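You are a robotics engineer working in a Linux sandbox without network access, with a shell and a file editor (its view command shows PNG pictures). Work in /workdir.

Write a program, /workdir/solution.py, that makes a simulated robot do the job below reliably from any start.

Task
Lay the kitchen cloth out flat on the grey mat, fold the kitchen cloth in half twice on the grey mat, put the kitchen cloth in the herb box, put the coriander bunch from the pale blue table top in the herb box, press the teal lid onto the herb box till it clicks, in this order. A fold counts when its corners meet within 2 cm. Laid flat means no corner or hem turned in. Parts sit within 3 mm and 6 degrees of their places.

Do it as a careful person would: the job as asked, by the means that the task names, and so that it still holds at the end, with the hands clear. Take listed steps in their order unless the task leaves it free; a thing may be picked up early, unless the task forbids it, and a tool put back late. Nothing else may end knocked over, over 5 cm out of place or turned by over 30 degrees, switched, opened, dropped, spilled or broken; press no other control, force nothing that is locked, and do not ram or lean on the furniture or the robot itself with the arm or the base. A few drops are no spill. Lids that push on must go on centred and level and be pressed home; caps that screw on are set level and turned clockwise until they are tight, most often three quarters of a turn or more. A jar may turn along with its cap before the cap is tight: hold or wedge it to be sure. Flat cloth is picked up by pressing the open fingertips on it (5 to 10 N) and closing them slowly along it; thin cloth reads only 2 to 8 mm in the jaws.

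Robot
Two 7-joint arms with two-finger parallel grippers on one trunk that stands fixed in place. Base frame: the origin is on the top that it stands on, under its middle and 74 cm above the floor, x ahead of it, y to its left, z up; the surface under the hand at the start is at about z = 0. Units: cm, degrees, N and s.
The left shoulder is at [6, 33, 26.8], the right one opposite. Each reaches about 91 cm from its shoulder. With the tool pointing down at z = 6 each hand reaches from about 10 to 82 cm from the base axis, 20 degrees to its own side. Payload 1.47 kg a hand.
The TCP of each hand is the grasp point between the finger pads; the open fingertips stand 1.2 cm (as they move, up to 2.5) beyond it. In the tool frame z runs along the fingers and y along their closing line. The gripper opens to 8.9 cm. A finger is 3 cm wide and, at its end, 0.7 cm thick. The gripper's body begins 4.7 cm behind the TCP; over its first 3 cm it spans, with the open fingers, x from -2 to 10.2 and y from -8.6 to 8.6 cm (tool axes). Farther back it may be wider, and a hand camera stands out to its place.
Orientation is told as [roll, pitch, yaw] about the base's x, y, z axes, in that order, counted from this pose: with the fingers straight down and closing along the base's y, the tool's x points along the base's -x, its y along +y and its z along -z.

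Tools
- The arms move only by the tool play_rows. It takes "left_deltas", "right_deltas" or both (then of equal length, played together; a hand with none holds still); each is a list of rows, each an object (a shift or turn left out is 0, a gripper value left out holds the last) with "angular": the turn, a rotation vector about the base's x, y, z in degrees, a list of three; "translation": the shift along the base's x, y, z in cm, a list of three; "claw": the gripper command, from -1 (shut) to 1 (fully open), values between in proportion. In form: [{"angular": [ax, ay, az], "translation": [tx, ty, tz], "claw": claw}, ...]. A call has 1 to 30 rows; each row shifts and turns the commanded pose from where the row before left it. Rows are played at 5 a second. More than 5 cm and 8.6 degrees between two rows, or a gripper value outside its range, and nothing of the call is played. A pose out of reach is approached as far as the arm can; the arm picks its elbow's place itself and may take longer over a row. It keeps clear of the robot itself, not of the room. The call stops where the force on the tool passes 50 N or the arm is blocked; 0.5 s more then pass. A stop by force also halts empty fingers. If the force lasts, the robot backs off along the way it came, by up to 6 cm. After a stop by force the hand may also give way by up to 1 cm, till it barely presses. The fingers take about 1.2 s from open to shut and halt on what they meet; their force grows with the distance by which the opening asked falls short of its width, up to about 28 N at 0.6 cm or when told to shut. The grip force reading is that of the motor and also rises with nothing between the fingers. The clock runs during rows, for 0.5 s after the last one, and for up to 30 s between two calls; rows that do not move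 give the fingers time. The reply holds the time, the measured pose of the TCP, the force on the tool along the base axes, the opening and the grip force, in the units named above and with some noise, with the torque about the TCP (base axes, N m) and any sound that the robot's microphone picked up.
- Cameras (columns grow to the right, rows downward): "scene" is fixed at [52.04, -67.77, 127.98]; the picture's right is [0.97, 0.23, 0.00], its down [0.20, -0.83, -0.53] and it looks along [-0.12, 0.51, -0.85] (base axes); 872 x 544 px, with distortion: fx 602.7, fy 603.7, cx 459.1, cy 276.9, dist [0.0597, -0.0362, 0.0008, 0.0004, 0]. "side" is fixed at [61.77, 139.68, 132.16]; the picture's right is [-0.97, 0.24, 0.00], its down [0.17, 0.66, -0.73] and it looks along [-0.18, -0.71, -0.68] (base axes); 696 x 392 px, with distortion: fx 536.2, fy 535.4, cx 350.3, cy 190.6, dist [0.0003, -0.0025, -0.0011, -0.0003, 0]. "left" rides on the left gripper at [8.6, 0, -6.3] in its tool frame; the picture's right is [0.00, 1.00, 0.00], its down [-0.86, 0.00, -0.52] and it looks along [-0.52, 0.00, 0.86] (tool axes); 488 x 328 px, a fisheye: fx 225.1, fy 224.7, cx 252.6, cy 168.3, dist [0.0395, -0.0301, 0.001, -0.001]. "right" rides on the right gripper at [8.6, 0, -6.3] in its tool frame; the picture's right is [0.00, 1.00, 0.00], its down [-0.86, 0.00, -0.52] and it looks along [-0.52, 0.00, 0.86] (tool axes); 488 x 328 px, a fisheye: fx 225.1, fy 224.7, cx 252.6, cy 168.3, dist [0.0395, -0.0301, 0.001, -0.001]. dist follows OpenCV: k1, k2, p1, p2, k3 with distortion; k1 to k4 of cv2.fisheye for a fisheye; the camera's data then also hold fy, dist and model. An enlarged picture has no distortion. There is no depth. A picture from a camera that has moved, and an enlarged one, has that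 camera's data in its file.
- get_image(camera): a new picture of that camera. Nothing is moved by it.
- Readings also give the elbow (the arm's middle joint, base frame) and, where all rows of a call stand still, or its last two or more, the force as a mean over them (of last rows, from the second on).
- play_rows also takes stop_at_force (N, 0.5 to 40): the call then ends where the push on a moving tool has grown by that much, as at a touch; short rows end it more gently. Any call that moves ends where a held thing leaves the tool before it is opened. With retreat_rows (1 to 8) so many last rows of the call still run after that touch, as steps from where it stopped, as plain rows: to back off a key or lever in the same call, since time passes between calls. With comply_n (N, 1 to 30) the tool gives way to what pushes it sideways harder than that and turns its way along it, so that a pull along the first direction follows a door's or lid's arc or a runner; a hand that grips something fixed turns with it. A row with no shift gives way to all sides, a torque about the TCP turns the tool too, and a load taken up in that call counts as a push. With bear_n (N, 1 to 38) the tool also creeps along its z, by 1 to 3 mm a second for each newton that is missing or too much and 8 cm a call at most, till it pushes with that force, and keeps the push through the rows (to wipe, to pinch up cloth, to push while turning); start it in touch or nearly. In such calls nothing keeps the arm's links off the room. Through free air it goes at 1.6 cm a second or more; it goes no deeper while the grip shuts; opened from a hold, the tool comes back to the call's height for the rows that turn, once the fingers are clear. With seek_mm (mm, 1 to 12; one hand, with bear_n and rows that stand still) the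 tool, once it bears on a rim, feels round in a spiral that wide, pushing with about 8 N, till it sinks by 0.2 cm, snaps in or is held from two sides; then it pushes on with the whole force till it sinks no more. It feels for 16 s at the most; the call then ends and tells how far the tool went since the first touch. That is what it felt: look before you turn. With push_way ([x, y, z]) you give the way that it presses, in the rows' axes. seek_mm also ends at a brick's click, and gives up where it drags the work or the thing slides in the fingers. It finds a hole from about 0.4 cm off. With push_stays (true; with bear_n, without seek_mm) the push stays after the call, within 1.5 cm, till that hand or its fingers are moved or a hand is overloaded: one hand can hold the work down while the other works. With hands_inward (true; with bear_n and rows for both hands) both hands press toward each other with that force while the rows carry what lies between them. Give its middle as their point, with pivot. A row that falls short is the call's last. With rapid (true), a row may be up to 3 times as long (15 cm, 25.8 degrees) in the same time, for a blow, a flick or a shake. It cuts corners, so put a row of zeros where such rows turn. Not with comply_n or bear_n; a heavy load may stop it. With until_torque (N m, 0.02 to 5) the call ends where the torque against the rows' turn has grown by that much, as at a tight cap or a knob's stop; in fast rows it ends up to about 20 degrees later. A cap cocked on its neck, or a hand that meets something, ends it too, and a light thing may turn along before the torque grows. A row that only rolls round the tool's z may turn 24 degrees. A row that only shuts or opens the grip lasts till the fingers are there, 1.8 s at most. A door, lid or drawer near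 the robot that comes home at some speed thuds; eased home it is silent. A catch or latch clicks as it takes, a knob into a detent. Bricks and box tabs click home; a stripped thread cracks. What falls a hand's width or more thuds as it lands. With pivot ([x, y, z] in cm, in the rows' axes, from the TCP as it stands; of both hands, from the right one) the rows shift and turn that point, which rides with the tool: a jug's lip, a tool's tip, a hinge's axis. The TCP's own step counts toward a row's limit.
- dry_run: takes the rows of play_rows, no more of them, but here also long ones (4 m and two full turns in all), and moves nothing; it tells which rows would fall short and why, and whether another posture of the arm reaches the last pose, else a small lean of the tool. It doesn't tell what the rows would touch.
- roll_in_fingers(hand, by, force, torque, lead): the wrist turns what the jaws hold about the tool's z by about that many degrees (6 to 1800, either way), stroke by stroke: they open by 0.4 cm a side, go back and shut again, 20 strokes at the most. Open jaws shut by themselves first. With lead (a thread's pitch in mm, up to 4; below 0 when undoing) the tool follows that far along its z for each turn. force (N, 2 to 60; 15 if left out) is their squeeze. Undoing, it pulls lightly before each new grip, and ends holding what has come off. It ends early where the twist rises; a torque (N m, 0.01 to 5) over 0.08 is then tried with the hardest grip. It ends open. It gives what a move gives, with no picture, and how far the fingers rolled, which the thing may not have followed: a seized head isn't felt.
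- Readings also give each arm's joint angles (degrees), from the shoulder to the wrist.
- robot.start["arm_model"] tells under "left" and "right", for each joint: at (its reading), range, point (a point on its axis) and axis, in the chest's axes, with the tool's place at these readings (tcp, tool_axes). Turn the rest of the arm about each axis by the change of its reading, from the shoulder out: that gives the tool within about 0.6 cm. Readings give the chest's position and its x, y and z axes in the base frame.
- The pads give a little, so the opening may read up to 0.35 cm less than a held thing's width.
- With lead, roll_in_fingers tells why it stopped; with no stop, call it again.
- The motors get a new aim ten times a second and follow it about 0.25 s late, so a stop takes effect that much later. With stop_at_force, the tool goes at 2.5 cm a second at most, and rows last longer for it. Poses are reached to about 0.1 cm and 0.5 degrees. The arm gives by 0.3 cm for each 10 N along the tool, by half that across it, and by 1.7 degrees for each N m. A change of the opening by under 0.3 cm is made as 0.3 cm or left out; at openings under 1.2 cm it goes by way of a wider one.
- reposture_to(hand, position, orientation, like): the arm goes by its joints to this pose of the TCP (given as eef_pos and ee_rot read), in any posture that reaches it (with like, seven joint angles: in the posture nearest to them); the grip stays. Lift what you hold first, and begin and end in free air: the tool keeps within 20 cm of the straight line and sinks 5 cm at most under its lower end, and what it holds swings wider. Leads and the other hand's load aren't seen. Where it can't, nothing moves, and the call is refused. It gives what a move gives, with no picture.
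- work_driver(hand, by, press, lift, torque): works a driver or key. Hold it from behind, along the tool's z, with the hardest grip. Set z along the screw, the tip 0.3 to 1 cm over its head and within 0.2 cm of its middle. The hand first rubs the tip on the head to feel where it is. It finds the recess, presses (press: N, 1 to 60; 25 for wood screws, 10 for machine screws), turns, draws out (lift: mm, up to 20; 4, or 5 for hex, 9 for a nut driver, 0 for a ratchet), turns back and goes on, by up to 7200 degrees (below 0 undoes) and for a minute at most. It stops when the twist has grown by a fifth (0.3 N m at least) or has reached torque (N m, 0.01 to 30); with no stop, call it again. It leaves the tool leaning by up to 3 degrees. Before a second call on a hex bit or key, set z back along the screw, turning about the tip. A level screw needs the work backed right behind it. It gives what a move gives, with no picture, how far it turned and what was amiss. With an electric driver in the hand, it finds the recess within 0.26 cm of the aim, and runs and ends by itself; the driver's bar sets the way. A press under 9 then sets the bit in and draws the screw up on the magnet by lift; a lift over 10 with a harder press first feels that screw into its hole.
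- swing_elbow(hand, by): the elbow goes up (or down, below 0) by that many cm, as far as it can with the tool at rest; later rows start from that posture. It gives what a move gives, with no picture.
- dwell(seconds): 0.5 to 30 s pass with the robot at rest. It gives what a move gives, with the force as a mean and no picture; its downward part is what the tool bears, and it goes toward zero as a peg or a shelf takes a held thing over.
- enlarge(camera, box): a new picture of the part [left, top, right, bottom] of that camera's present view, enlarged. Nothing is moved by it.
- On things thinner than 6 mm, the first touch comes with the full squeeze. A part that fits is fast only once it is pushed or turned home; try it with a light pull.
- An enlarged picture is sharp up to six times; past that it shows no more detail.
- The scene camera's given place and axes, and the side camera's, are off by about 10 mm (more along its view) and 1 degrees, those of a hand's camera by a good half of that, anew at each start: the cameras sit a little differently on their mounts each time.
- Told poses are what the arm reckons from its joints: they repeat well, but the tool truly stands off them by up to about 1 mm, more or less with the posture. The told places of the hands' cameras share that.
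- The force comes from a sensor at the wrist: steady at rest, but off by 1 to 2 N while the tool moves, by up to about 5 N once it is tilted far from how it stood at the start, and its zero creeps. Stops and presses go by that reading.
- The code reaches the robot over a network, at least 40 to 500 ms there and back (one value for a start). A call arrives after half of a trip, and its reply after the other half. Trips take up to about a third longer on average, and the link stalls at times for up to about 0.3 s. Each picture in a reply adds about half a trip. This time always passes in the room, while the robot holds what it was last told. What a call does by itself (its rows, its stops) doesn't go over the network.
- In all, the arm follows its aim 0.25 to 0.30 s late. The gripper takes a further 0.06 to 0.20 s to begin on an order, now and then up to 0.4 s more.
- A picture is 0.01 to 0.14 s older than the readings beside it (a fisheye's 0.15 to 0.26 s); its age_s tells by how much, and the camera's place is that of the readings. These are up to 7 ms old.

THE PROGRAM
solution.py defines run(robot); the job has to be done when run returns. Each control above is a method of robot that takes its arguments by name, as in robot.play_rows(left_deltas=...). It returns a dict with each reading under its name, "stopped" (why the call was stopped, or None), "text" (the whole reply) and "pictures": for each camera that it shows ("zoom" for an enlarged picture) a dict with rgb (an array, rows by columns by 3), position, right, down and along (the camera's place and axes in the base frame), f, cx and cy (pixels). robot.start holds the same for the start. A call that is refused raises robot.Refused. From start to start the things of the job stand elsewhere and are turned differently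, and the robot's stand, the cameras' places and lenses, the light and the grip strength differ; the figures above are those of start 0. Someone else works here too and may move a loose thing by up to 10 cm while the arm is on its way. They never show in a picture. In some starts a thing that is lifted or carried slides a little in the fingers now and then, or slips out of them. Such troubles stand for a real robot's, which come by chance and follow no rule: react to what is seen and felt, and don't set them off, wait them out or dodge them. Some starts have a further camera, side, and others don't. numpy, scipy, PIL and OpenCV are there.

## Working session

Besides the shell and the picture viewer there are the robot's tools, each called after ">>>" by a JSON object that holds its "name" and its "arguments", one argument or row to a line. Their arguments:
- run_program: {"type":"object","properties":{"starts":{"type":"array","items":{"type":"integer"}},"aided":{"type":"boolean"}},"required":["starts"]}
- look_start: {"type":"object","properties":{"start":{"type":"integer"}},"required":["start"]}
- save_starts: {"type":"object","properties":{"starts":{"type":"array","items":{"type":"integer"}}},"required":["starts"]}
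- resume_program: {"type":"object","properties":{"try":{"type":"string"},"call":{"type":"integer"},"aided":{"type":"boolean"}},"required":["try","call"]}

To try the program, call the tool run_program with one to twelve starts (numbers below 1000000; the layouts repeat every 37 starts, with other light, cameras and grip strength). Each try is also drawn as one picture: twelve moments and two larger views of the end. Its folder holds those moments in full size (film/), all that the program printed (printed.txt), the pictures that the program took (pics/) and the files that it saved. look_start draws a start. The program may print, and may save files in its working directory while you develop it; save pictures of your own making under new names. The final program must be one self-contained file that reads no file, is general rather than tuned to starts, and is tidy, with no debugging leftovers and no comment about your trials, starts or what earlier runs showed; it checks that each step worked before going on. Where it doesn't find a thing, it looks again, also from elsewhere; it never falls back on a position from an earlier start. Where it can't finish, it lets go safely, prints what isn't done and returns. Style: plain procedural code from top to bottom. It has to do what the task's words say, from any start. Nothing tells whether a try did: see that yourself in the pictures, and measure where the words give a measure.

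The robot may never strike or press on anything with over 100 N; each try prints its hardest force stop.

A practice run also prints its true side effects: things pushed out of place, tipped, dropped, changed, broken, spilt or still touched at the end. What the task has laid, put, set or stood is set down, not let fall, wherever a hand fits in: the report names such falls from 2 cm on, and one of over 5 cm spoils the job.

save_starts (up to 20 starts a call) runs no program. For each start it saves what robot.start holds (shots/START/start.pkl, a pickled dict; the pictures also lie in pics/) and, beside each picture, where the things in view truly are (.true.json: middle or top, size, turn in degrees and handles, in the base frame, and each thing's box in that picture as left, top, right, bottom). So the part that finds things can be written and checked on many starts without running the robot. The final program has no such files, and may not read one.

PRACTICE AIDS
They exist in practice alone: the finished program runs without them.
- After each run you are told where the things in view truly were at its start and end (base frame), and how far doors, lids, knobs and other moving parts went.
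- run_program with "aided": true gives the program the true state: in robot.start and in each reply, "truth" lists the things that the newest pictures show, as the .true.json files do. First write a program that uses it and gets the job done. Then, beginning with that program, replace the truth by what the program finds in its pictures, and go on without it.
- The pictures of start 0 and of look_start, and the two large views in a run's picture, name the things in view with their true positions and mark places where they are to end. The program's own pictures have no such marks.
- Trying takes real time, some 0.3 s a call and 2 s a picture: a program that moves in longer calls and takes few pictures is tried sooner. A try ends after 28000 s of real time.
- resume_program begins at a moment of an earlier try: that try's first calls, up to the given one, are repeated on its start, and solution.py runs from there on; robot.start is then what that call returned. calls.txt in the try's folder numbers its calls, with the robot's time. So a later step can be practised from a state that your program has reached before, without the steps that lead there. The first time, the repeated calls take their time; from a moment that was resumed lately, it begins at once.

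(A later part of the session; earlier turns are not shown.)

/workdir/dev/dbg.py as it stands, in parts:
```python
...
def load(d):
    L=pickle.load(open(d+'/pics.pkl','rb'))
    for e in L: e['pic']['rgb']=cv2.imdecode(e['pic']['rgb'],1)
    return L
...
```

>>> {"name": "run_program", "arguments": {
  "starts": [100,101,102,103,104,105,106,107,108,109,110,111]
}}

```text
start 100: the program ran to its end; ended at 796 s after 367 calls; force stops 0; side effects: none; picture: runs/192_start100/film.png
truly, at the start (base frame, cm): kitchen cloth middle [21.1, 53.8, 2.2], its own corners [[13.3, 48.4, 0.8], [23.6, 46.1, 0.1], [23.8, 61.1, 0.1], [11.1, 55.8, 0.1]], 24% lying open; grey mat top [36.4, 18.0, 0.3], turned -90.0 degrees; herb box top [43.5, -15.6, 0.4], turned 38.0 degrees; coriander bunch middle [16.3, -19.5, 1.7], turned 106.0 degrees; herb box middle [43.5, -15.6, 3.5], turned 38.0 degrees; herb box lid middle [55.9, 51.8, 1.8], turned -87.0 degrees
truly, at the end (base frame, cm): kitchen cloth middle [43.4, -15.5, 0.9], its own corners [[46.1, -6.0, 0.5], [45.9, -6.1, 0.6], [46.1, -6.1, 0.7], [44.8, -7.1, 1.9]], 25% lying open; grey mat top [36.4, 18.0, 0.3], turned -90.0 degrees; coriander bunch middle [44.0, -15.2, 2.5], turned 38.0 degrees; herb box middle [43.4, -16.0, 3.5], turned 38.0 degrees; herb box lid middle [43.4, -16.0, 8.1], turned -142.0 degrees; rack post middle [40.4, -35.0, 10.1], turned -90.0 degrees; rack post middle [34.4, -35.0, 10.1], turned -90.0 degrees; rack post middle [28.4, -35.0, 10.1], turned -90.0 degrees; post holder middle [31.4, -35.0, 1.8], turned -90.0 degrees; rack post middle [22.4, -35.0, 10.1], turned -90.0 degrees; yellow basket middle [33.4, -49.5, 3.1], turned 0.0 degrees; post cap middle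 [42.1, -63.0, 0.9], turned -90.0 degrees; post cap middle [47.7, -63.0, 0.9], turned -90.0 degrees; green basket middle [27.4, -75.0, 3.1], turned -90.0 degrees
Done.

start 101: the program ran to its end; ended at 581 s after 262 calls; force stops 0; side effects: none; picture: runs/192_start101/film.png
truly, at the start (base frame, cm): kitchen cloth middle [29.9, 56.5, 2.1], its own corners [[28.2, 46.2, 0.2], [34.9, 49.2, 0.1], [33.6, 66.5, 0.6], [24.7, 54.9, 0.3]], 25% lying open; grey mat top [36.4, 18.0, 0.3], turned -90.0 degrees; herb box top [40.6, -15.9, 0.4], turned 89.0 degrees; coriander bunch middle [11.4, -4.9, 1.7], turned 66.0 degrees; herb box middle [40.6, -15.9, 3.5], turned 89.0 degrees; herb box lid middle [54.9, 50.7, 1.8], turned 8.0 degrees; rack post middle [40.4, -35.0, 10.1], turned -90.0 degrees; rack post middle [34.4, -35.0, 10.1], turned -90.0 degrees
truly, at the end (base frame, cm): kitchen cloth middle [41.0, -16.5, 0.8], its own corners [[35.6, -8.0, 0.7], [35.9, -8.3, 0.5], [35.3, -9.0, 1.5], [36.0, -7.8, 0.6]], 27% lying open; grey mat top [36.4, 18.0, 0.3], turned -90.0 degrees; herb box top [41.1, -16.0, 0.4], turned 90.0 degrees; coriander bunch middle [41.2, -15.6, 2.5], turned 90.0 degrees; herb box middle [41.1, -16.0, 3.5], turned 90.0 degrees; herb box lid middle [41.1, -16.0, 8.1], turned -91.0 degrees; rack post middle [40.4, -35.0, 10.1], turned -90.0 degrees; rack post middle [34.4, -35.0, 10.1], turned -90.0 degrees; rack post middle [28.4, -35.0, 10.1], turned -90.0 degrees; post holder middle [31.4, -35.0, 1.8], turned -90.0 degrees; rack post middle [22.4, -35.0, 10.1], turned -90.0 degrees; yellow basket middle [33.4, -49.5, 3.1], turned 0.0 degrees; post cap middle [42.1, -63.0, 0.9], turned -90.0 degrees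; post cap middle [47.7, -63.0, 0.9], turned -90.0 degrees; green basket middle [27.4, -75.0, 3.1], turned -90.0 degrees
Done.

start 102: the program ran to its end; ended at 680 s after 322 calls; force stops 0; side effects: none; picture: runs/192_start102/film.png
truly, at the start (base frame, cm): kitchen cloth middle [28.6, 59.2, 1.9], its own corners [[24.2, 50.6, 1.0], [31.8, 51.8, 0.1], [31.6, 67.6, 0.3], [18.4, 69.4, 1.4]], 25% lying open; grey mat top [36.4, 28.0, 0.3], turned -90.0 degrees; herb box top [46.8, -7.1, 0.4], turned -160.0 degrees; coriander bunch middle [25.7, -8.5, 1.7], turned 117.0 degrees; herb box middle [46.8, -7.1, 3.5], turned -160.0 degrees; herb box lid middle [56.0, 64.6, 1.8], turned 32.0 degrees; rack post middle [40.4, -25.0, 10.1], turned -90.0 degrees; rack post middle [34.4, -25.0, 10.1], turned -90.0 degrees; rack post middle [28.4, -25.0, 10.1], turned -90.0 degrees; post holder middle [31.4, -25.0, 1.8], turned -90.0 degrees; rack post middle [22.4, -25.0, 10.1], turned -90.0 degrees
truly, at the end (base frame, cm): kitchen cloth middle [47.2, -7.4, 1.0], its own corners [[45.6, -16.3, 0.5], [42.1, -15.8, 0.9], [42.3, -16.2, 1.1], [42.6, -15.5, 2.1]], 26% lying open; grey mat top [36.4, 28.0, 0.3], turned -90.0 degrees; coriander bunch middle [47.0, -6.8, 2.5], turned 20.0 degrees; herb box middle [47.0, -7.1, 3.5], turned -160.0 degrees; herb box lid middle [47.0, -7.1, 8.1], turned 20.0 degrees; rack post middle [40.4, -25.0, 10.1], turned -90.0 degrees; rack post middle [34.4, -25.0, 10.1], turned -90.0 degrees; rack post middle [28.4, -25.0, 10.1], turned -90.0 degrees; post holder middle [31.4, -25.0, 1.8], turned -90.0 degrees; yellow basket middle [33.4, -39.5, 3.1], turned 0.0 degrees; rack post middle [22.4, -25.0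, 10.1], turned -90.0 degrees; post cap middle [42.1, -53.0, 0.9], turned -90.0 degrees; post cap middle [47.7, -53.0, 0.9], turned -90.0 degrees; green basket middle [27.4, -65.0, 3.1], turned -90.0 degrees
Done.

start 103: the program ran to its end; ended at 468 s after 246 calls; force stops 0; side effects: none; picture: runs/192_start103/film.png
truly, at the start (base frame, cm): kitchen cloth middle [24.8, 36.9, 2.1], its own corners [[21.7, 27.5, 0.1], [29.7, 29.6, 0.1], [24.4, 45.4, 0.1], [12.2, 42.6, 0.8]], 27% lying open; grey mat top [36.4, -2.0, 0.3], turned -90.0 degrees; herb box top [43.3, -35.8, 0.4], turned 74.0 degrees; coriander bunch middle [20.9, -31.5, 1.7], turned 118.0 degrees; herb box middle [43.3, -35.8, 3.5], turned 74.0 degrees; herb box lid middle [57.2, 28.5, 1.8], turned 149.0 degrees; rack post middle [34.4, -55.0, 10.1], turned -90.0 degrees; rack post middle [28.4, -55.0, 10.1], turned -90.0 degrees
truly, at the end (base frame, cm): kitchen cloth middle [43.6, -36.1, 0.9], its own corners [[39.2, -28.2, 1.0], [40.2, -27.0, 0.8], [39.8, -27.0, 0.6], [40.0, -27.0, 0.5]], 25% lying open; grey mat top [36.4, -2.0, 0.3], turned -90.0 degrees; herb box top [43.8, -36.2, 0.4], turned 74.0 degrees; coriander bunch middle [44.0, -35.7, 2.6], turned 74.0 degrees; herb box middle [43.8, -36.2, 3.5], turned 74.0 degrees; herb box lid middle [43.8, -36.2, 8.1], turned 74.0 degrees; rack post middle [40.4, -55.0, 10.1], turned -90.0 degrees; rack post middle [34.4, -55.0, 10.1], turned -90.0 degrees; rack post middle [28.4, -55.0, 10.1], turned -90.0 degrees; post holder middle [31.4, -55.0, 1.8], turned -90.0 degrees; rack post middle [22.4, -55.0, 10.1], turned -90.0 degrees; yellow basket middle [33.4, -69.5, 3.1], turned 0.0 degrees
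Done.

start 104: the program ran to its end; ended at 740 s after 390 calls; force stops 0; side effects: none; picture: runs/192_start104/film.png
truly, at the start (base frame, cm): kitchen cloth middle [33.0, 53.6, 1.8], its own corners [[30.9, 44.7, 0.1], [40.7, 47.4, 0.1], [34.6, 61.8, 0.2], [23.9, 55.3, 0.1]], 25% lying open; grey mat top [36.4, 18.0, 0.3], turned -90.0 degrees; herb box top [46.5, -16.9, 0.4], turned 178.0 degrees; coriander bunch middle [17.5, -19.2, 1.7], turned 82.0 degrees; herb box middle [46.5, -16.9, 3.5], turned 178.0 degrees; herb box lid middle [58.1, 45.5, 1.8], turned 131.0 degrees; rack post middle [40.4, -35.0, 10.1], turned -90.0 degrees; rack post middle [34.4, -35.0, 10.1], turned -90.0 degrees
truly, at the end (base frame, cm): kitchen cloth middle [48.5, -17.4, 1.0], its own corners [[42.1, -23.8, 0.9], [45.6, -21.1, 0.5], [40.8, -22.9, 2.0], [41.5, -20.6, 1.6]], 23% lying open; grey mat top [36.4, 18.0, 0.3], turned -90.0 degrees; herb box top [47.8, -17.1, 0.4], turned 177.0 degrees; coriander bunch middle [48.1, -17.0, 2.6], turned -6.0 degrees; herb box middle [47.8, -17.1, 3.5], turned 177.0 degrees; herb box lid middle [47.8, -17.1, 8.1], turned 177.0 degrees; rack post middle [40.4, -35.0, 10.1], turned -90.0 degrees; rack post middle [34.4, -35.0, 10.1], turned -90.0 degrees; rack post middle [28.4, -35.0, 10.1], turned -90.0 degrees; post holder middle [31.4, -35.0, 1.8], turned -90.0 degrees; yellow basket middle [33.4, -49.5, 3.1], turned 0.0 degrees; rack post middle [22.4, -35.0, 10.1], turned -90.0 degrees; post cap middle [42.1, -63.0, 0.9], turned -90.0 degrees; post cap middle [47.7, -63.0, 0.9], turned -90.0 degrees; green basket middle [27.4, -75.0, 3.1], turned -90.0 degrees
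Done.

start 105: the program ran to its end; ended at 872 s after 474 calls; force stops 0; side effects: none; picture: runs/192_start105/film.png
truly, at the start (base frame, cm): kitchen cloth middle [28.5, 41.1, 2.3], its own corners [[28.0, 31.1, 0.4], [33.7, 35.1, 0.1], [27.9, 48.1, 2.2], [17.0, 41.9, 0.1]], 23% lying open; grey mat top [36.4, 8.0, 0.3], turned -90.0 degrees; herb box top [45.5, -27.2, 0.4], turned -159.0 degrees; coriander bunch middle [4.8, -18.7, 1.7], turned 43.0 degrees; herb box middle [45.5, -27.2, 3.5], turned -159.0 degrees; herb box lid middle [59.9, 39.3, 1.8], turned 122.0 degrees
truly, at the end (base frame, cm): kitchen cloth middle [47.3, -27.1, 0.8], its own corners [[41.8, -35.3, 0.8], [42.1, -35.2, 1.0], [42.2, -35.4, 0.5], [42.0, -35.5, 0.7]], 26% lying open; grey mat top [36.4, 8.0, 0.3], turned -90.0 degrees; herb box top [46.3, -27.0, 0.4], turned -158.0 degrees; coriander bunch middle [46.4, -26.8, 2.7], turned 21.0 degrees; herb box middle [46.3, -27.0, 3.5], turned -158.0 degrees; herb box lid middle [46.3, -27.0, 8.1], turned 21.0 degrees; rack post middle [40.4, -45.0, 10.1], turned -90.0 degrees; rack post middle [34.4, -45.0, 10.1], turned -90.0 degrees; rack post middle [28.4, -45.0, 10.1], turned -90.0 degrees; post holder middle [31.4, -45.0, 1.8], turned -90.0 degrees; rack post middle [22.4, -45.0, 10.1], turned -90.0 degrees; yellow basket middle [33.4, -59.5, 3.1], turned 0.0 degrees
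Done.

start 106: the program ran to its end; ended at 441 s after 222 calls; force stops 0; side effects: none; picture: runs/192_start106/film.png
truly, at the start (base frame, cm): kitchen cloth middle [28.7, 40.5, 1.9], its own corners [[25.7, 31.8, 0.1], [33.8, 34.1, 0.1], [30.8, 48.3, 0.1], [16.0, 43.4, 0.1]], 25% lying open; grey mat top [36.4, 8.0, 0.3], turned -90.0 degrees; herb box top [48.3, -26.0, 0.4], turned -79.0 degrees; coriander bunch middle [5.9, -18.2, 1.7], turned 178.0 degrees; herb box middle [48.3, -26.0, 3.5], turned -79.0 degrees; herb box lid middle [54.0, 39.6, 1.8], turned -112.0 degrees; rack post middle [40.4, -45.0, 10.1], turned -90.0 degrees; rack post middle [34.4, -45.0, 10.1], turned -90.0 degrees; rack post middle [28.4, -45.0, 10.1], turned -90.0 degrees
truly, at the end (base frame, cm): kitchen cloth middle [48.2, -26.2, 0.8], its own corners [[41.5, -18.7, 0.9], [42.2, -20.0, 1.1], [40.8, -19.2, 0.5], [41.0, -19.1, 0.9]], 26% lying open; grey mat top [36.4, 8.0, 0.3], turned -90.0 degrees; herb box top [48.2, -26.0, 0.4], turned -80.0 degrees; coriander bunch middle [48.0, -25.9, 2.5], turned 101.0 degrees; herb box middle [48.2, -26.0, 3.5], turned -80.0 degrees; herb box lid middle [48.2, -26.0, 8.1], turned -79.0 degrees; rack post middle [40.4, -45.0, 10.1], turned -90.0 degrees; rack post middle [34.4, -45.0, 10.1], turned -90.0 degrees; rack post middle [28.4, -45.0, 10.1], turned -90.0 degrees; post holder middle [31.4, -45.0, 1.8], turned -90.0 degrees; rack post middle [22.4, -45.0, 10.1], turned -90.0 degrees; yellow basket middle [33.4, -59.5, 3.1], turned 0.0 degrees
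Done.

start 107: the program ran to its end; ended at 529 s after 257 calls; force stops 0; side effects: none; picture: runs/192_start107/film.png
truly, at the start (base frame, cm): kitchen cloth middle [23.8, 43.2, 2.1], its own corners [[21.0, 33.7, 0.4], [28.9, 36.1, 0.1], [23.7, 49.8, 0.3], [13.6, 42.5, 0.1]], 24% lying open; grey mat top [36.4, 8.0, 0.3], turned -90.0 degrees; herb box top [41.0, -27.8, 0.4], turned -178.0 degrees; coriander bunch middle [13.4, -22.8, 1.7], turned 174.0 degrees; herb box middle [41.0, -27.8, 3.5], turned -178.0 degrees; herb box lid middle [54.7, 45.2, 1.8], turned -111.0 degrees; rack post middle [40.4, -45.0, 10.1], turned -90.0 degrees; rack post middle [34.4, -45.0, 10.1], turned -90.0 degrees; rack post middle [28.4, -45.0, 10.1], turned -90.0 degrees; rack post middle [22.4, -45.0, 10.1], turned -90.0 degrees
truly, at the end (base frame, cm): kitchen cloth middle [41.2, -27.6, 0.9], its own corners [[34.7, -34.3, 1.3], [33.3, -33.2, 1.0], [33.2, -33.2, 0.8], [33.4, -33.0, 0.6]], 24% lying open; grey mat top [36.4, 8.0, 0.3], turned -90.0 degrees; herb box top [41.3, -27.7, 0.4], turned -178.0 degrees; coriander bunch middle [41.1, -27.7, 2.6], turned -178.0 degrees; herb box middle [41.3, -27.7, 3.5], turned -178.0 degrees; herb box lid middle [41.3, -27.7, 8.1], turned -178.0 degrees; rack post middle [40.4, -45.0, 10.1], turned -90.0 degrees; rack post middle [34.4, -45.0, 10.1], turned -90.0 degrees; rack post middle [28.4, -45.0, 10.1], turned -90.0 degrees; post holder middle [31.4, -45.0, 1.8], turned -90.0 degrees; rack post middle [22.4, -45.0, 10.1], turned -90.0 degrees; yellow basket middle [33.4, -59.5, 3.1], turned 0.0 degrees
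Done.

start 108: the program ran to its end; ended at 979 s after 516 calls; force stops 0; side effects: none; picture: runs/192_start108/film.png
truly, at the start (base frame, cm): kitchen cloth middle [31.7, 42.9, 1.8], its own corners [[27.9, 33.4, 1.2], [36.2, 35.4, 0.1], [33.2, 51.3, 0.3], [19.2, 49.1, 2.3]], 28% lying open; grey mat top [36.4, 8.0, 0.3], turned -90.0 degrees; herb box top [43.9, -22.8, 0.4], turned -4.0 degrees; coriander bunch middle [19.2, -28.7, 1.7], turned -45.0 degrees; herb box middle [43.9, -22.8, 3.5], turned -4.0 degrees; herb box lid middle [55.7, 41.2, 1.8], turned 158.0 degrees; rack post middle [40.4, -45.0, 10.1], turned -90.0 degrees; rack post middle [34.4, -45.0, 10.1], turned -90.0 degrees; rack post middle [28.4, -45.0, 10.1], turned -90.0 degrees
truly, at the end (base frame, cm): kitchen cloth middle [44.0, -23.9, 0.8], its own corners [[34.7, -28.7, 0.5], [34.5, -28.4, 0.6], [35.7, -28.6, 0.9], [37.1, -29.0, 1.7]], 27% lying open; grey mat top [36.4, 8.0, 0.3], turned -90.0 degrees; herb box top [44.1, -23.5, 0.4], turned -4.0 degrees; coriander bunch middle [43.9, -23.5, 2.5], turned 175.0 degrees; herb box middle [44.1, -23.5, 3.5], turned -4.0 degrees; herb box lid middle [44.1, -23.5, 8.1], turned 176.0 degrees; rack post middle [40.4, -45.0, 10.1], turned -90.0 degrees; rack post middle [34.4, -45.0, 10.1], turned -90.0 degrees; rack post middle [28.4, -45.0, 10.1], turned -90.0 degrees; post holder middle [31.4, -45.0, 1.8], turned -90.0 degrees; rack post middle [22.4, -45.0, 10.1], turned -90.0 degrees; yellow basket middle [33.4, -59.5, 3.1], turned 0.0 degrees
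Done.

start 109: the program ran to its end; ended at 703 s after 354 calls; force stops 0; side effects: none; picture: runs/192_start109/film.png
truly, at the start (base frame, cm): kitchen cloth middle [27.1, 52.5, 1.9], its own corners [[22.3, 45.5, 0.1], [31.7, 43.4, 0.1], [34.3, 60.7, 0.4], [19.4, 56.5, 0.1]], 27% lying open; grey mat top [36.4, 18.0, 0.3], turned -90.0 degrees; herb box top [42.1, -14.0, 0.4], turned 175.0 degrees; coriander bunch middle [19.7, -19.5, 1.7], turned -130.0 degrees; herb box middle [42.1, -14.0, 3.5], turned 175.0 degrees; herb box lid middle [56.8, 58.8, 1.8], turned -153.0 degrees; rack post middle [40.4, -35.0, 10.1], turned -90.0 degrees; rack post middle [34.4, -35.0, 10.1], turned -90.0 degrees; rack post middle [28.4, -35.0, 10.1], turned -90.0 degrees
truly, at the end (base frame, cm): kitchen cloth middle [42.9, -14.2, 1.0], its own corners [[34.6, -19.9, 1.5], [37.2, -20.2, 1.4], [34.7, -19.8, 0.5], [34.8, -19.6, 1.2]], 23% lying open; grey mat top [36.4, 18.0, 0.3], turned -90.0 degrees; herb box top [42.4, -14.2, 0.4], turned 175.0 degrees; coriander bunch middle [42.4, -14.3, 2.7], turned 174.0 degrees; herb box middle [42.4, -14.2, 3.5], turned 175.0 degrees; herb box lid middle [42.4, -14.2, 8.1], turned 175.0 degrees; rack post middle [40.4, -35.0, 10.1], turned -90.0 degrees; rack post middle [34.4, -35.0, 10.1], turned -90.0 degrees; rack post middle [28.4, -35.0, 10.1], turned -90.0 degrees; post holder middle [31.4, -35.0, 1.8], turned -90.0 degrees; rack post middle [22.4, -35.0, 10.1], turned -90.0 degrees; yellow basket middle [33.4, -49.5, 3.1], turned 0.0 degrees; post cap middle [42.1, -63.0, 0.9], turned -90.0 degrees; post cap middle [47.7, -63.0, 0.9], turned -90.0 degrees; green basket middle [27.4,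 -75.0, 3.1], turned -90.0 degrees
Done.

start 110: the program ran to its end; ended at 1058 s after 587 calls; force stops 4, the hardest at 66 N; side effects: none; picture: runs/192_start110/film.png
truly, at the start (base frame, cm): kitchen cloth middle [30.5, 40.9, 1.9], its own corners [[29.1, 30.9, 0.1], [35.5, 35.3, 0.1], [31.1, 48.9, 0.1], [20.1, 38.4, 0.1]], 25% lying open; grey mat top [36.4, 8.0, 0.3], turned -90.0 degrees; herb box top [40.9, -26.3, 0.4], turned -90.0 degrees; coriander bunch middle [16.4, -11.3, 1.7], turned 61.0 degrees; herb box middle [40.9, -26.3, 3.5], turned -90.0 degrees; herb box lid middle [57.2, 40.5, 1.8], turned -21.0 degrees
truly, at the end (base frame, cm): kitchen cloth middle [40.9, -25.9, 1.1], its own corners [[35.4, -18.2, 1.5], [35.5, -18.2, 1.0], [35.5, -18.3, 0.8], [35.7, -18.5, 0.5]], 22% lying open; grey mat top [36.4, 8.0, 0.3], turned -90.0 degrees; herb box top [41.4, -26.1, 0.4], turned -90.0 degrees; coriander bunch middle [41.6, -25.4, 3.2], turned 91.0 degrees; herb box middle [41.4, -26.1, 3.5], turned -90.0 degrees; herb box lid middle [41.4, -26.1, 8.1], turned 90.0 degrees; rack post middle [40.4, -45.0, 10.1], turned -90.0 degrees; rack post middle [34.4, -45.0, 10.1], turned -90.0 degrees; rack post middle [28.4, -45.0, 10.1], turned -90.0 degrees; post holder middle [31.4, -45.0, 1.8], turned -90.0 degrees; rack post middle [22.4, -45.0, 10.1], turned -90.0 degrees; yellow basket middle [33.4, -59.5, 3.1], turned 0.0 degrees
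Done.

start 111: the program ran to its end; ended at 524 s after 266 calls; force stops 0; side effects: none; picture: runs/192_start111/film.png
truly, at the start (base frame, cm): kitchen cloth middle [22.4, 43.3, 2.2], its own corners [[18.7, 34.3, 0.1], [26.0, 35.6, 0.1], [20.4, 49.4, 0.1], [11.0, 45.9, 0.1]], 24% lying open; grey mat top [36.4, 8.0, 0.3], turned -90.0 degrees; herb box top [46.2, -27.1, 0.4], turned -82.0 degrees; coriander bunch middle [10.9, -16.0, 1.7], turned -116.0 degrees; herb box middle [46.2, -27.1, 3.5], turned -82.0 degrees; herb box lid middle [55.4, 43.7, 1.8], turned 127.0 degrees; rack post middle [40.4, -45.0, 10.1], turned -90.0 degrees; rack post middle [34.4, -45.0, 10.1], turned -90.0 degrees; rack post middle [28.4, -45.0, 10.1], turned -90.0 degrees
truly, at the end (base frame, cm): kitchen cloth middle [46.0, -27.0, 1.0], its own corners [[39.2, -20.1, 1.0], [39.1, -20.3, 0.8], [39.1, -20.4, 0.6], [39.2, -20.5, 0.5]], 23% lying open; grey mat top [36.4, 8.0, 0.3], turned -90.0 degrees; herb box top [46.6, -27.2, 0.4], turned -82.0 degrees; coriander bunch middle [46.4, -27.6, 2.6], turned -84.0 degrees; herb box middle [46.6, -27.2, 3.5], turned -82.0 degrees; herb box lid middle [46.6, -27.2, 8.1], turned 99.0 degrees; rack post middle [40.4, -45.0, 10.1], turned -90.0 degrees; rack post middle [34.4, -45.0, 10.1], turned -90.0 degrees; rack post middle [28.4, -45.0, 10.1], turned -90.0 degrees; post holder middle [31.4, -45.0, 1.8], turned -90.0 degrees; rack post middle [22.4, -45.0, 10.1], turned -90.0 degrees; yellow basket middle [33.4, -59.5, 3.1], turned 0.0 degrees
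Done.
```

```bash
cd /workdir/runs; ls 192_start110 192_start110/film | head -50; grep -n -i "stop" 192_start110/calls.txt | grep -v stop_at | head; sed -n 1,5p 192_start110/calls.txt | cut -c1-300; ls 192_start110/pics | wc -l
```

```text
192_start110:
calls.txt
film
film.png
pics
printed.txt
solution.py

192_start110/film:
00_0s.png
01_44s.png
02_82s.png
03_126s.png
04_180s.png
05_254s.png
06_352s.png
07_487s.png
08_672s.png
09_789s.png
10_922s.png
11_1058s.png
1 3.2 s reposture_to
2 7.5 s reposture_to
3 7.6 s get_image
4 7.7 s get_image
5 15.9 s play_rows
192
```

View /workdir/runs/192_start110/film.png

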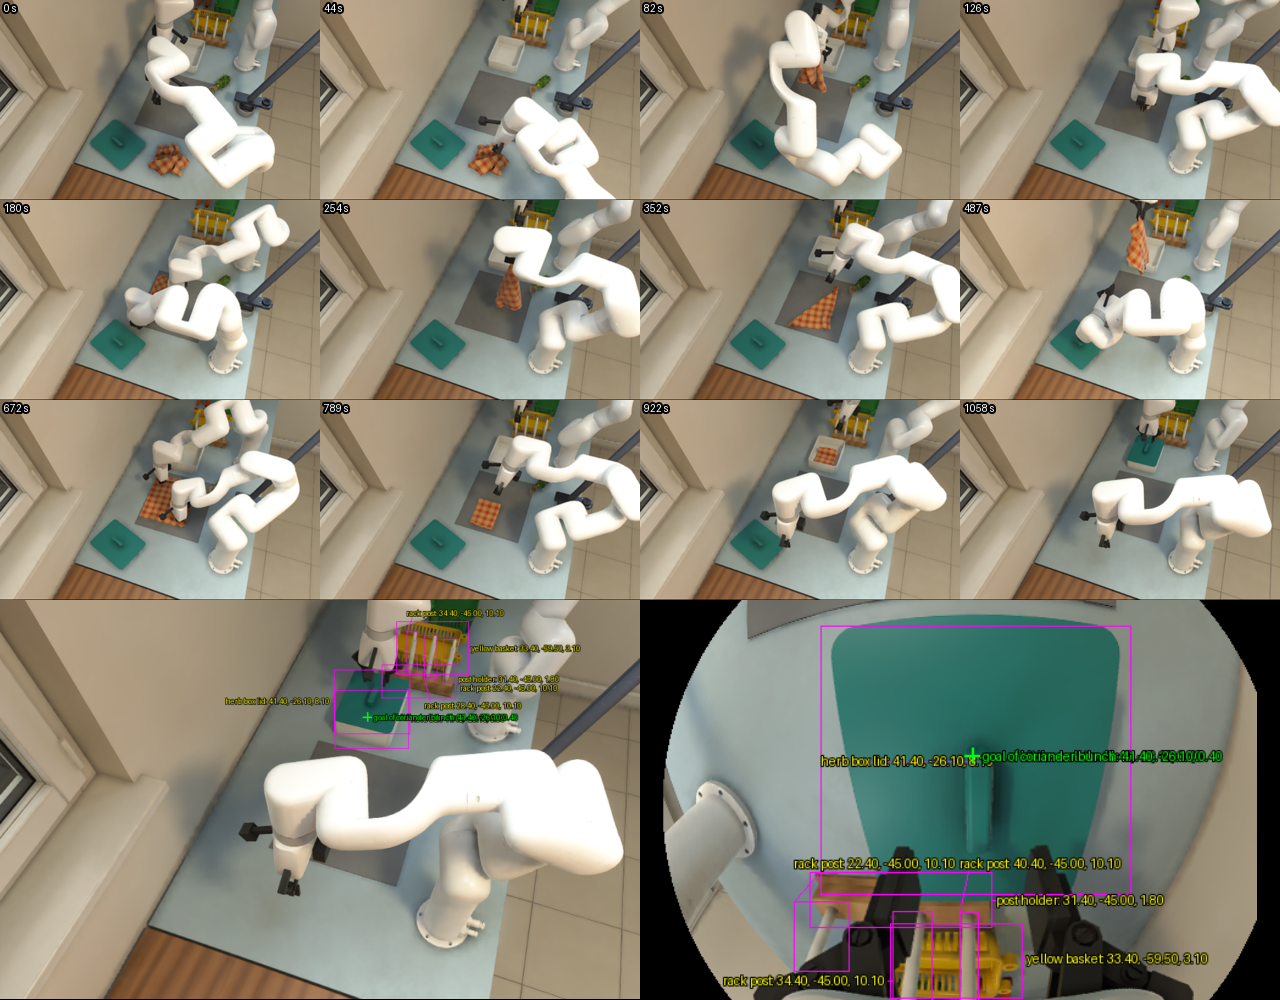

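```bash
cd /workdir/runs; cat 192_start110/printed.txt; awk '{print}' 192_start110/calls.txt | awk 'NF>4' | head -30; echo; sed -n '440,587p' 192_start110/calls.txt | awk '{printf "%s:%s:%s  ", $1,$2,substr($4,1,4)}'; echo; ls 192_start110/pics | tail -40 | tr '\n' ' '
```

```text
Done.

440:822.2:play  441:823.8:play  442:827.6:repo  443:827.7:get_  444:828.2:get_  445:829.9:play  446:830.0:get_  447:831.9:play  448:831.9:get_  449:833.3:play  450:836.2:play  451:836.3:get_  452:837.5:play  453:840.5:play  454:841.7:play  455:843.6:play  456:845.0:play  457:845.8:play  458:847.1:play  459:849.2:play  460:852.0:play  461:852.1:get_  462:853.5:play  463:853.6:get_  464:854.9:play  465:857.9:play  466:857.9:get_  467:859.2:play  468:862.2:play  469:863.4:play  470:865.3:play  471:866.7:play  472:868.0:play  473:869.3:play  474:871.3:play  475:874.3:play  476:874.3:get_  477:875.8:play  478:875.9:get_  479:877.4:play  480:880.3:play  481:880.4:get_  482:881.6:play  483:884.6:play  484:886.6:play  485:888.0:play  486:890.4:play  487:891.7:play  488:892.5:play  489:893.9:play  490:895.9:play  491:898.7:play  492:898.8:get_  493:900.3:play  494:900.4:get_  495:901.8:play  496:904.6:play  497:904.7:get_  498:906.0:play  499:909.0:play  500:910.4:play  501:912.3:play  502:913.7:play  503:914.4:play  504:915.8:play  505:917.8:play  506:920.6:play  507:920.7:get_  508:922.0:play  509:922.1:get_  510:923.6:play  511:926.4:play  512:926.5:get_  513:927.8:play  514:930.8:play  515:932.0:play  516:933.9:play  517:934.9:play  518:938.1:play  519:941.5:play  520:943.5:play  521:944.5:play  522:947.7:play  523:947.8:get_  524:948.8:play  525:948.8:get_  526:950.5:play  527:950.6:get_  528:953.2:play  529:955.6:play  530:955.7:get_  531:957.2:play  532:959.6:play  533:960.4:play  534:962.8:play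  535:963.8:play  536:967.0:play  537:967.8:play  538:969.5:play  539:970.9:play  540:971.9:play  541:974.9:play  542:975.0:get_  543:978.2:play  544:978.3:get_  545:980.0:play  546:983.1:play  547:983.2:get_  548:987.4:play  549:987.4:get_  550:989.0:play  551:991.4:play  552:992.2:play  553:993.8:play  554:994.8:play  555:998.6:play  556:999.6:play  557:1001.1:play  558:1003.3:play  559:1005.5:play  560:1007.7:play  561:1008.9:play  562:1015.2:play  563:1016.4:play  564:1018.3:play  565:1019.7:play  566:1020.8:play  567:1024.6:play  568:1024.7:get_  569:1027.9:play  570:1028.0:get_  571:1030.4:play  572:1033.6:play  573:1033.6:get_  574:1036.5:play  575:1036.6:get_  576:1038.1:play  577:1040.5:play  578:1041.3:play  579:1043.1:play  580:1044.1:play  581:1048.0:play  582:1048.9:play  583:1050.7:play  584:1052.9:play  585:1055.1:play  586:1057.4:play  587:1058.4:play  
531_right.json 531_right.png 534_right.json 534_right.png 545_right.json 545_right.png 547_right.json 547_right.png 550_right.json 550_right.png 560_right.json 560_right.png 563_right.json 563_right.png 566_right.json 566_right.png 577_right.json 577_right.png 579_right.json 579_right.png 581_left.json 581_left.png 584_left.json 584_left.png 597_left.json 597_left.png 599_right.json 599_right.png 602_right.json 602_right.png 604_right.json 604_right.png 624_left.json 624_left.png 626_right.json 626_right.png 629_right.json 629_right.png 631_right.json 631_right.png 
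```

```bash
cd /workdir/dev; cat e_stow.py drive.py dbg.py; sed -n 95,260p core.py
```

```text
import sys; sys.path.insert(0,'/workdir/dev')
from drive import *
def rel(): c=oc(); return ' '.join('%.1f,%.1f,%.1f'%tuple(p) for p in c-c.mean(0))
def stow(piece,box,end,width,opening):
    hand='right'
    inward=-end*towards(90+wrap(piece['angle']-90,180))
    place=piece['centre']+(width-0.7-piece['size'][0]/2)*inward
    if end<0: place=place-3.5*towards(wrap(piece['angle']-90,180))
    hang=16.5-width+1.5
    plans=[]
    for turn,flip in itertools.product((90,-90),(0,180)):
        way=towards(box['angle']+flip); side=(end<0)*3*towards(heading(way)+90)
        grip=grip_pose(hand,place,heading(inward)+turn,width,360)
        last=hang-9.0
        path=[tip_pose(hand,box['centre']+side-run*way,z,heading(way)+turn) for run,z in ((-13,hang+7.5),(-11,hang+3),(-5,9.5),(last-3,6),(last,1.6))]
        plans.append((strain(hand,grip)+strain(hand,path[-1])+abs(grip[3]-path[0][3])/400,grip,path,way))
    _,grip,path,way=min(plans,key=lambda p:p[0])
    travel({'left':park_pose('left')})
    cloth.pinch({hand:grip},width,{hand:inward}); note('w',width_of(hand))
    move({hand:[raised(grip,23),raised(path[0],23),path[0]]},speed=14); rest(1); note('w',width_of(hand),spr(),'z%.1f'%(oc()[:,2].mean()-path[0][2]+2.5)); peek('hang',box['centre'],17,z=10)
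    move({hand:path[1:]},speed=8); note(spr()); peek('down',box['centre'],14,z=3)
    move({hand:[path[-1]-[*(opening/2*way),1.0,0,0,0]]},speed=2.5,widths={hand:opening}); note(spr())
    let_go([hand],None)
V=[(1,8.9,6.0),(1,5.5,3.5),(-1,5.5,3.0),(-1,8.9,5.0)]
def run(robot):
    m=resume(robot); LOG['cap']=45; v=V[variant()%len(V)]; note(v)
    try:
        sh=cloth.see_cloth(m); folds.fold_across(sh['box']); sh=cloth.see_cloth(m+[2,8],17); note(spr())
        box={'centre':np.array([46.3,-16.2]),'angle':164}; stow(sh['box'],box,*v); tag('end'); look('right',box['centre'],14,2); note(spr(),rel(),tr()['top_z'],tr()['lies_open'])
    except Cap: note('CAP')
    except Exception as e: note('EXC',repr(e)[:90]); log(traceback.format_exc())
    finish()
from dbg import *
import cloth,folds,things,traceback,sys
from things import *
S={'n':0,'shape':None,'line':[],'T':None}
def note(*a): t=' '.join(str(x) for x in a); S['line'].append(t); log('NOTE',t)
def tr(): return truth('kitchen cloth') if now['robot'].truth else None
def oc(): return np.array(tr()['own_corners'])
def save(extra=()):
    sh=S['shape']; T=S['T']
    im=draw(sh,extra,'%d.%d %s'%(start_no(),S['n'],T['lies_open'] if T else ''),T['own_corners'] if T else None)
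    cv2.imwrite('shape%02d.png'%S['n'],cv2.resize(im,(520,520)))
def seen(r,*a,**k):
    S['n']+=1; S['shape']=r; S['T']=T=tr(); save(); b=r['box']
    log('SEEN',S['n'],'area %.0f'%r['area'],r1(b['size']),'gaps',r1(b['gaps']),'diag',r1(b['diagonals']),r1(b['centre']),'%.1f'%b['angle'],T and (T['lies_open'],T['top_z'],T['own_corners']))
    note('[%s]'%(T['lies_open'] if T else '%.0f'%(r['area']/8.05)))
def tipped(r,pictures,shifts,origin,axes):
    if r is None: note('notip')
    elif tr():
        c=oc()-[shifts[-1],0,0]; d=np.linalg.norm(c-r[0],axis=1); i=d.argmin()
        note('e%.0f'%d[i]); log(r1(r[0]),r1(r[1]),c.tolist())
def taken(r,taker,*a): note('%s%.0f/%.2f'%(taker[0],r,width_of(taker)))
def install():
    hook(cloth,'put_cloth_down',None,lambda:note('TROUBLE(%s)'%str(sys.exc_info()[1])[:60])); hook(cloth,'pull_corners',None,lambda b,f:note('pull%d %.1f/%.1f g%.1f'%(f,*b['diagonals'],b['gaps'].max())))
    hook(cloth,'lay_cloth',None,lambda p,f=False:note('lay%s%+d c%.1f'%('FLIP'*int(f)+''.join(h[0] for h in p['grips']),np.sign(p['end'][0]-p['start'][0]),p['cost'])))
    hook(core,'survey',lambda r:pickle.dump({'err':now['camera_error'],'mat':now['mat']},open('/workdir/dev/cal/%d.pkl'%start_no(),'wb')))
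    hook(folds,'need_hold',lambda r,h:log('HANG',r1(oc()-np.mean([pose_of(k)[:3] for k in h],0)),[width_of(k) for k in h]) if tr() else None); hook(cloth,'see_cloth',seen); hook(cloth,'lowest_tip',tipped); hook(cloth,'take_lowest',taken,lambda t,*a:tag('hang'+t[0]))
    hook(cloth,'stretch',lambda r,*a:log('gap%.1f'%r)); hook(cloth,'pinch',lambda r,g,*a:log('p',*[width_of(h) for h in g]))
    hook(cloth,'lay_triangle',lambda r,g:note('apex'+g[0],'none' if r is None else 'u%.2f y%.0f'%(r['upper'],r['at'][1]-now['mat']['centre'][1]-2)),lambda g:tag('tri'))
def finish():
    print(' '.join(S['line']),'t',now['reading']['time_s'],'calls',now['robot'].n)
def variant():
    import fcntl
    with open('/tmp/variant.txt','a+') as f:
        fcntl.flock(f,fcntl.LOCK_EX); f.seek(0); n=len(f.read()); f.write('x')
    return n
def resume(robot):
    robot=begin(robot); install(); rest(.5)
    now['claw']={h:-1.0 if robot.start.get(h+'_width',9)<.8 else 1.0 for h in HANDS}
    t=pickle.load(open('/workdir/dev/mats.pkl','rb'))[start_no()%37]
    now['mat']={'centre':np.array(t),'angle':90,'size':np.array([39,35.])}
    f='/workdir/dev/cal/%d.pkl'%start_no()
    if os.path.exists(f): c=pickle.load(open(f,'rb')); now['mat']=c['mat']; now['camera_error']=c['err']
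    return now['mat']['centre']

def diag(): c=oc()[:,:2]; return r1([np.linalg.norm(c[0]-c[2]),np.linalg.norm(c[1]-c[3])])
def peek(t,centre=None,half=22,cam='scene',z=10):
    tag(t); R=now['robot']; c=now['mat']['centre'] if centre is None else centre
    if cam not in S: S[cam]=R.start.get('pictures',{}).get(cam) or R.r.get_image(camera=cam)['pictures'][cam]
    p=S[cam]; u=project(p,[c[0],c[1],z]); d=half*p['f']/np.linalg.norm(p['position']-np.r_[c[:2],z]); h,w=p['rgb'].shape[:2]
    R.enlarge(camera=cam,box=[int(max(u[0]-d,0)),int(max(u[1]-d,0)),int(min(u[0]+d,w)),int(min(u[1]+d,h))])
def spr():
    c=oc(); return 'spread %.1f %.1f'%(max(np.linalg.norm(a-b) for a in c for b in c),max(np.linalg.norm((a-b)[:2]) for a in c for b in c))
def pairs():
    c=oc(); return [r1(c[i]-c[j]) for i,j in min((((0,1),(3,2)),((0,3),(1,2))),key=lambda q:sum(np.linalg.norm(c[i]-c[j]) for i,j in q))]
import time,pickle,os,numpy as np,cv2,core
from core import *
LOG={}
def log(*a):
    with open('log.txt','a') as f: print(*a,file=f)
def r1(v): return np.round(np.array(v,float),1).tolist()
class Cap(BaseException): pass
class Proxy:
    def __init__(s,robot):
        s.r=robot; s.start=robot.start; s.Refused=robot.Refused; s.n=0; s.last=robot.start; s.truth=robot.start.get('truth'); s.pics=[]; s.tag=''; s.t0=time.time()
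    def __getattr__(s,name):
        def f(**k):
            if s.n>=LOG.get('cap',1e9): raise Cap()
            t=time.time(); r=getattr(s.r,name)(**k); s.n+=1
            if r.get('truth'): s.truth=r['truth']
            msg=f'{s.n} {name} w{time.time()-s.t0:.0f}'
            if 'time_s' in r:
                s.last=r; msg+=f" t{r['time_s']} "+' '.join(f'{a}={b}' for a,b in k.items() if not a.endswith('deltas') and a not in('position','orientation','like'))
                for h in HANDS:
                    if h+'_deltas' in k or k.get('hand')==h:
                        msg+=f"\n     {h[0]} n{len(k.get(h+'_deltas',[]))} {r1(r[h+'_eef_pos'])} {np.round(r[h+'_ee_rot']).astype(int).tolist()} F{r1(r[h+'_wrist_force'])} w{r[h+'_width']} g{r[h+'_gripper_force']} q{np.round(r[h+'_joint angles']).astype(int).tolist()} e{r[h+'_elbow'][2]}"
                extra=[l for l in r['text'].split('\n') if not l.startswith(('time_s','left_','right_','chest','left joints','right joints','stopped in'))]
                if r['stopped']: msg+='\n     STOP '+r['stopped'][:150]
                if extra: msg+='\n     '+' | '.join(extra)[:300]
                c=truth('kitchen cloth',r.get('truth') or [])
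                if c: msg+=f"\n     cloth {c['own_corners']} {c['lies_open']} top{c['top_z']}"
            for cam,p in r.get('pictures',{}).items():
                q=dict(p); q['rgb']=cv2.imencode('.png',p['rgb'])[1]
                s.pics.append(dict(n=s.n,tag=s.tag,camera=k.get('camera'),pic=q,truth=r.get('truth'),err=dict(now['camera_error']),reading={a:b for a,b in s.last.items() if a not in('pictures','text','truth')}))
                pickle.dump(s.pics,open('pics.pkl','wb')); msg+=' '+k.get('camera','')+' '+s.tag
            log(msg); return r
        return f
def truth(name,lst=None,key='centre'):
    for t in (now['robot'].truth if lst is None else lst):
        if t['name']==name and key in t: return t
def begin(robot):
    now["lenses"]={h:(robot.start.get("pictures",{}).get(h) or robot.get_image(camera=h)["pictures"][h]) for h in HANDS}; now["camera_error"]={h:np.zeros(6) for h in HANDS}
    p=Proxy(robot); now.update(robot=p,reading=robot.start,model=robot.start.get('arm_model') or pickle.load(open('/workdir/shots/0/start.pkl','rb'))['arm_model']); return p
def start_no(): return int(os.getcwd().split('start')[-1].split('_')[0])
def tag(t): now['robot'].tag=t; log('==',t)
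def load(d):
    L=pickle.load(open(d+'/pics.pkl','rb'))
    for e in L: e['pic']['rgb']=cv2.imdecode(e['pic']['rgb'],1)
    return L
def draw(shape,extra=(),name=None,corners=None,scale=1.0):
    v=shape['view']; im=np.ascontiguousarray(np.clip(v['rgb'],0,255).astype(np.uint8)[:,:,::-1]); im[~v['seen']]//=2
    k=scale*0.1/v['step']*0+scale*v['step']/0.1; im=cv2.resize(im,None,fx=k,fy=k); o=v['xy'][0,0]
    def px(p): q=((np.array(p[:2])-o)/v['step']+.5)*k; return int(q[1]),int(q[0])
    cv2.polylines(im,[np.array([px(p) for p in shape['outline'][::3]])],True,(0,255,0),1)
    for t in shape['tips']:
        cv2.line(im,px(t['at']),px(t['at']+1.5*t['inward']),(0,0,0),2)
        cv2.putText(im,'%d/%d'%(t['clean']*100,t['angle']),px(t["at"]-2*t["inward"]-[-.5,3]),0,.62,(255,255,255),2,cv2.LINE_AA)
    for p in extra: cv2.drawMarker(im,px(p),(255,0,255),cv2.MARKER_CROSS,24,3)
    for p in corners if corners is not None else []: cv2.circle(im,px(p),7,(255,0,0),3)
    cv2.putText(im,'%s A%d %.1fx%.1f'%(name,shape['area'],*shape['size']),(3,24),0,0.8,(0,255,255),2,cv2.LINE_AA)
    return im
def sheet(ims,cols,out='/tmp/m.png',H=None):
    if H: ims=[cv2.resize(im,(int(im.shape[1]*H/im.shape[0]),H),interpolation=cv2.INTER_AREA) for im in ims]
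    rows=[np.hstack(ims[i:i+cols]) for i in range(0,len(ims),cols)]
    W=max(r.shape[1] for r in rows)
    cv2.imwrite(out,np.vstack([np.pad(r,((0,0),(0,W-r.shape[1]),(0,0))) for r in rows]))

def hook(mod,name,after=None,before=None):
    f=getattr(mod,name)
    def g(*a,**k):
        if before: before(*a,**k)
        r=f(*a,**k)
        if after: after(r,*a,**k)
        return r
    import sys
    for m in list(sys.modules.values()):
        if getattr(m,'__file__',None) and '/workdir/' in m.__file__ and getattr(m,name,None) is f: setattr(m,name,g)
    elbow = unit(wrist) * along + unit([0, 0, 1] - unit(wrist) * unit(wrist)[2]) * np.sqrt(29.8 ** 2 - along ** 2)
    forearm = np.c_[base + np.linspace(wrist, elbow, 5), np.full(5, 5.7)]
    return np.vstack([np.c_[pose[:3] + HAND_BALLS[:, :3] @ axes.T, HAND_BALLS[:, 3]], forearm])


def gap_between(first, second):
    return np.min(np.linalg.norm(first[:, None, :3] - second[None, :, :3], axis=2) - first[:, 3:] - second[:, 3])


def clearance(left_poses, right_poses):
    return min(gap_between(arm_balls("left", left), arm_balls("right", right))
               for left, right in zip(left_poses, right_poses))


def strain(hand, pose):
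    """How awkward a pose is: 0 for an easy one, 1 and more for one to avoid."""
    twist = max(0, abs(pose[3] - bearing(hand, pose) + 180) - 100) / 35
    return twist ** 2 + np.abs(axes_of(pose)[2, :2]) @ [1.5, 5]


def raised(pose, z):
    return np.r_[pose[:2], z, pose[3:]]


def claw_for(width):
    return float(np.clip(2 * width / FULL_WIDTH - 1, -1, 1))


def play(rows, **options):
    count = len(next(iter(rows.values())))
    for first in range(0, count, 30):
        part = {hand + "_deltas": steps[first:first + 30] for hand, steps in rows.items()}
        now["reading"] = now["robot"].play_rows(**part, **options)
        now["claw"].update({hand: row["claw"] for hand, steps in rows.items() for row in steps if "claw" in row})
        if now["reading"]["stopped"]:
            break
    return now["reading"]["stopped"]


def move(paths, speed=24.0, widths=None, **options):
    """Take the hands through their lists of poses in step."""
    count = max(map(len, paths.values()))
    paths = {hand: np.vstack([pose_of(hand), *path, *[path[-1]] * (count - len(path))]) for hand, path in paths.items()}
    legs = np.array([np.diff(path, axis=0) for path in paths.values()])
    turn = np.abs(legs[:, :, 3]) + np.linalg.norm(legs[:, :, 4:], axis=2)
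    cost = np.maximum(np.linalg.norm(legs[:, :, :3], axis=2) * 5 / speed, turn / 8.3).max(axis=0)
    marks = np.r_[0, np.cumsum(cost + 1e-6)]
    ticks = np.linspace(0, marks[-1], int(np.ceil(marks[-1])) + 1)
    poses = {hand: np.stack([np.interp(ticks, marks, column) for column in path.T], axis=1)
             for hand, path in paths.items()}
    both = [poses.get(hand, [pose_of(hand)] * len(ticks)) for hand in HANDS]
    if clearance(*both) < min(0, clearance(both[0][:1], both[1][:1])) - 0.5:
        raise Clash("the arms are in each other's way")
    rows = {hand: [] for hand in paths}
    for hand in paths:
        for before, after in zip(poses[hand], poses[hand][1:]):
            turn = Rotation.from_matrix(axes_of(after) @ axes_of(before).T).as_rotvec(degrees=True)
            row = {"translation": (after[:3] - before[:3]).tolist(), "angular": turn.tolist()}
            if widths and hand in widths:
                row["claw"] = claw_for(widths[hand])
            rows[hand].append(row)
    stopped = play(rows, **options)
    if stopped and "left the tool" in stopped and count == 1:
        move({hand: path[-1:] for hand, path in paths.items()}, speed, widths, **options)
    elif stopped and not options:
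        raise Trouble(stopped)


def travel(goals, height=14.0, width=None):
    """Go up to a safe height, across, and down to the goal of each hand."""
    paths = {}
    for hand, goal in goals.items():
        here = pose_of(hand)
        start = here if here[2] > height else aim(hand, here, height, here[3], here[4:])
        end = goal if goal[2] > height else aim(hand, goal, height, goal[3], goal[4:])
        paths[hand] = [start, *way_round(hand, start, end), goal]
    widths = None if width is None else dict.fromkeys(goals, width)
    for first in (paths, *({hand: path} for hand, path in paths.items())):
        try:
            move(first, widths=widths)
        except Clash:
            continue
        for hand in paths.keys() - first.keys():
            move({hand: paths[hand]}, widths=widths)
        return
    raise Clash("the arms are in each other's way")


def way_round(hand, start, end):
    """Poses from start to end that keep their distance from the hand's own shoulder."""
    base = shoulder(hand)[:2]
    least = min(24.0, *(np.linalg.norm(pose[:2] - base) for pose in (start, end)))
    poses = np.linspace(start, end, 7)[1:]
    for pose in poses:
        pose[:2] = base + unit(pose[:2] - base) * max(least, np.linalg.norm(pose[:2] - base))
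    return poses


def set_jaws(hands, width):
    play({hand: [{"claw": claw_for(width)}] for hand in hands})


def rest(seconds):
    now["reading"] = now["robot"].dwell(seconds=seconds)


def backed(pose, distance):
    return np.r_[pose[:3] - distance * axes_of(pose)[:, 2], pose[3:]]


def width_of(hand):
    return now["reading"][hand + "_width"]


def force_on(hand):
    return np.array(now["reading"][hand + "_wrist_force"])


def settle_posture(hand, pose, wrist=None):
    """Go to a pose by the joints, into a posture with the elbow up; stays put where the robot finds no such way."""
    side, angle = np.sign(now["model"][hand]["axis"][0][2]), bearing(hand, backed(pose, WRIST))
    joints = [side * angle, 0, 0, 110, *(wrist or (0, 90, side * (angle - pose[3] - 180)))]
    turn = Rotation.from_matrix(axes_of(pose) @ DOWN).as_euler("xyz", degrees=True)
    try:
        now["reading"] = now["robot"].reposture_to(hand=hand, position=pose[:3].tolist(), orientation=turn.tolist(),
                                                   like=[float(joint) for joint in joints])
    except now["robot"].Refused:
        rest(0.5)


def project(picture, points):
    rays = np.asarray(points, float) - picture["position"]
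    x, y, z = (rays @ picture[axis] for axis in ("right", "down", "along"))
    if picture.get("model") == "fisheye":
        radius = np.maximum(np.hypot(x, y), 1e-9)
        angle = np.arctan2(radius, z)
        scale = angle * np.polyval([*picture["dist"][3::-1], 1], angle ** 2) / radius
        scale = np.where(angle < 1.15, scale, 1e3)
        u, v = x * scale, y * scale
    else:
        z = np.maximum(z, 1e-3)
        u, v = x / z, y / z
        if picture.get("model") == "radial":
            k1, k2, p1, p2, k3 = picture["dist"]
            r2 = np.minimum(u * u + v * v, 2)
            gain = np.polyval([k3, k2, k1, 1], r2)
            u, v = u * gain + 2 * p1 * u * v + p2 * (r2 + 2 * u * u), v * gain + p1 * (r2 + 2 * v * v) + 2 * p2 * u * v
    return np.stack([picture["f"] * u + picture["cx"], picture.get("fy", picture["f"]) * v + picture["cy"]], axis=-1)


def snap(camera):
    return now["robot"].get_image(camera=camera)["pictures"][camera]


CAMERA_IN_TOOL = np.array([8.6, 0.0, -6.3])
MAT_SIZE = (39.0, 35.0)
MAT_Z = 0.3


def corrected(picture, error=None):
    error = now["camera_error"][picture["hand"]] if error is None else error
    axes = np.stack([picture["right"], picture["down"], picture["along"]], axis=1)
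    turned = axes @ Rotation.from_rotvec(error[3:], degrees=True).as_matrix()
    return dict(picture, position=picture["position"] + axes @ error[:3],
                right=turned[:, 0], down=turned[:, 1], along=turned[:, 2])
```

```bash
cd /workdir/runs/192_start110; ls pics/*.png | tail -34 | tr '\n' ' '; python3 - <<'E'
import cv2,glob,numpy as np,json
fs=sorted(glob.glob('pics/*.png'))[-34:-10]
ims=[]
for f in fs:
    im=cv2.imread(f); j=json.load(open(f[:-3]+'json'))
    cv2.putText(im,f[5:-4]+' '+str(np.round(j['position']).astype(int).tolist()),(3,20),0,.6,(0,255,255),2); ims.append(cv2.resize(im,(366,246)))
cv2.imwrite('/tmp/m.png',np.vstack([np.hstack(ims[i:i+4]) for i in range(0,24,4)]))
E
```

```text
pics/451_zoom.png pics/459_zoom.png pics/474_zoom.png pics/476_right.png pics/488_right.png pics/494_right.png pics/495_right.png pics/497_right.png pics/500_right.png pics/503_right.png pics/513_right.png pics/515_right.png pics/518_right.png pics/528_right.png pics/531_right.png pics/534_right.png pics/545_right.png pics/547_right.png pics/550_right.png pics/560_right.png pics/563_right.png pics/566_right.png pics/577_right.png pics/579_right.png pics/581_left.png pics/584_left.png pics/597_left.png pics/599_right.png pics/602_right.png pics/604_right.png pics/624_left.png pics/626_right.png pics/629_right.png pics/631_right.png 
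```

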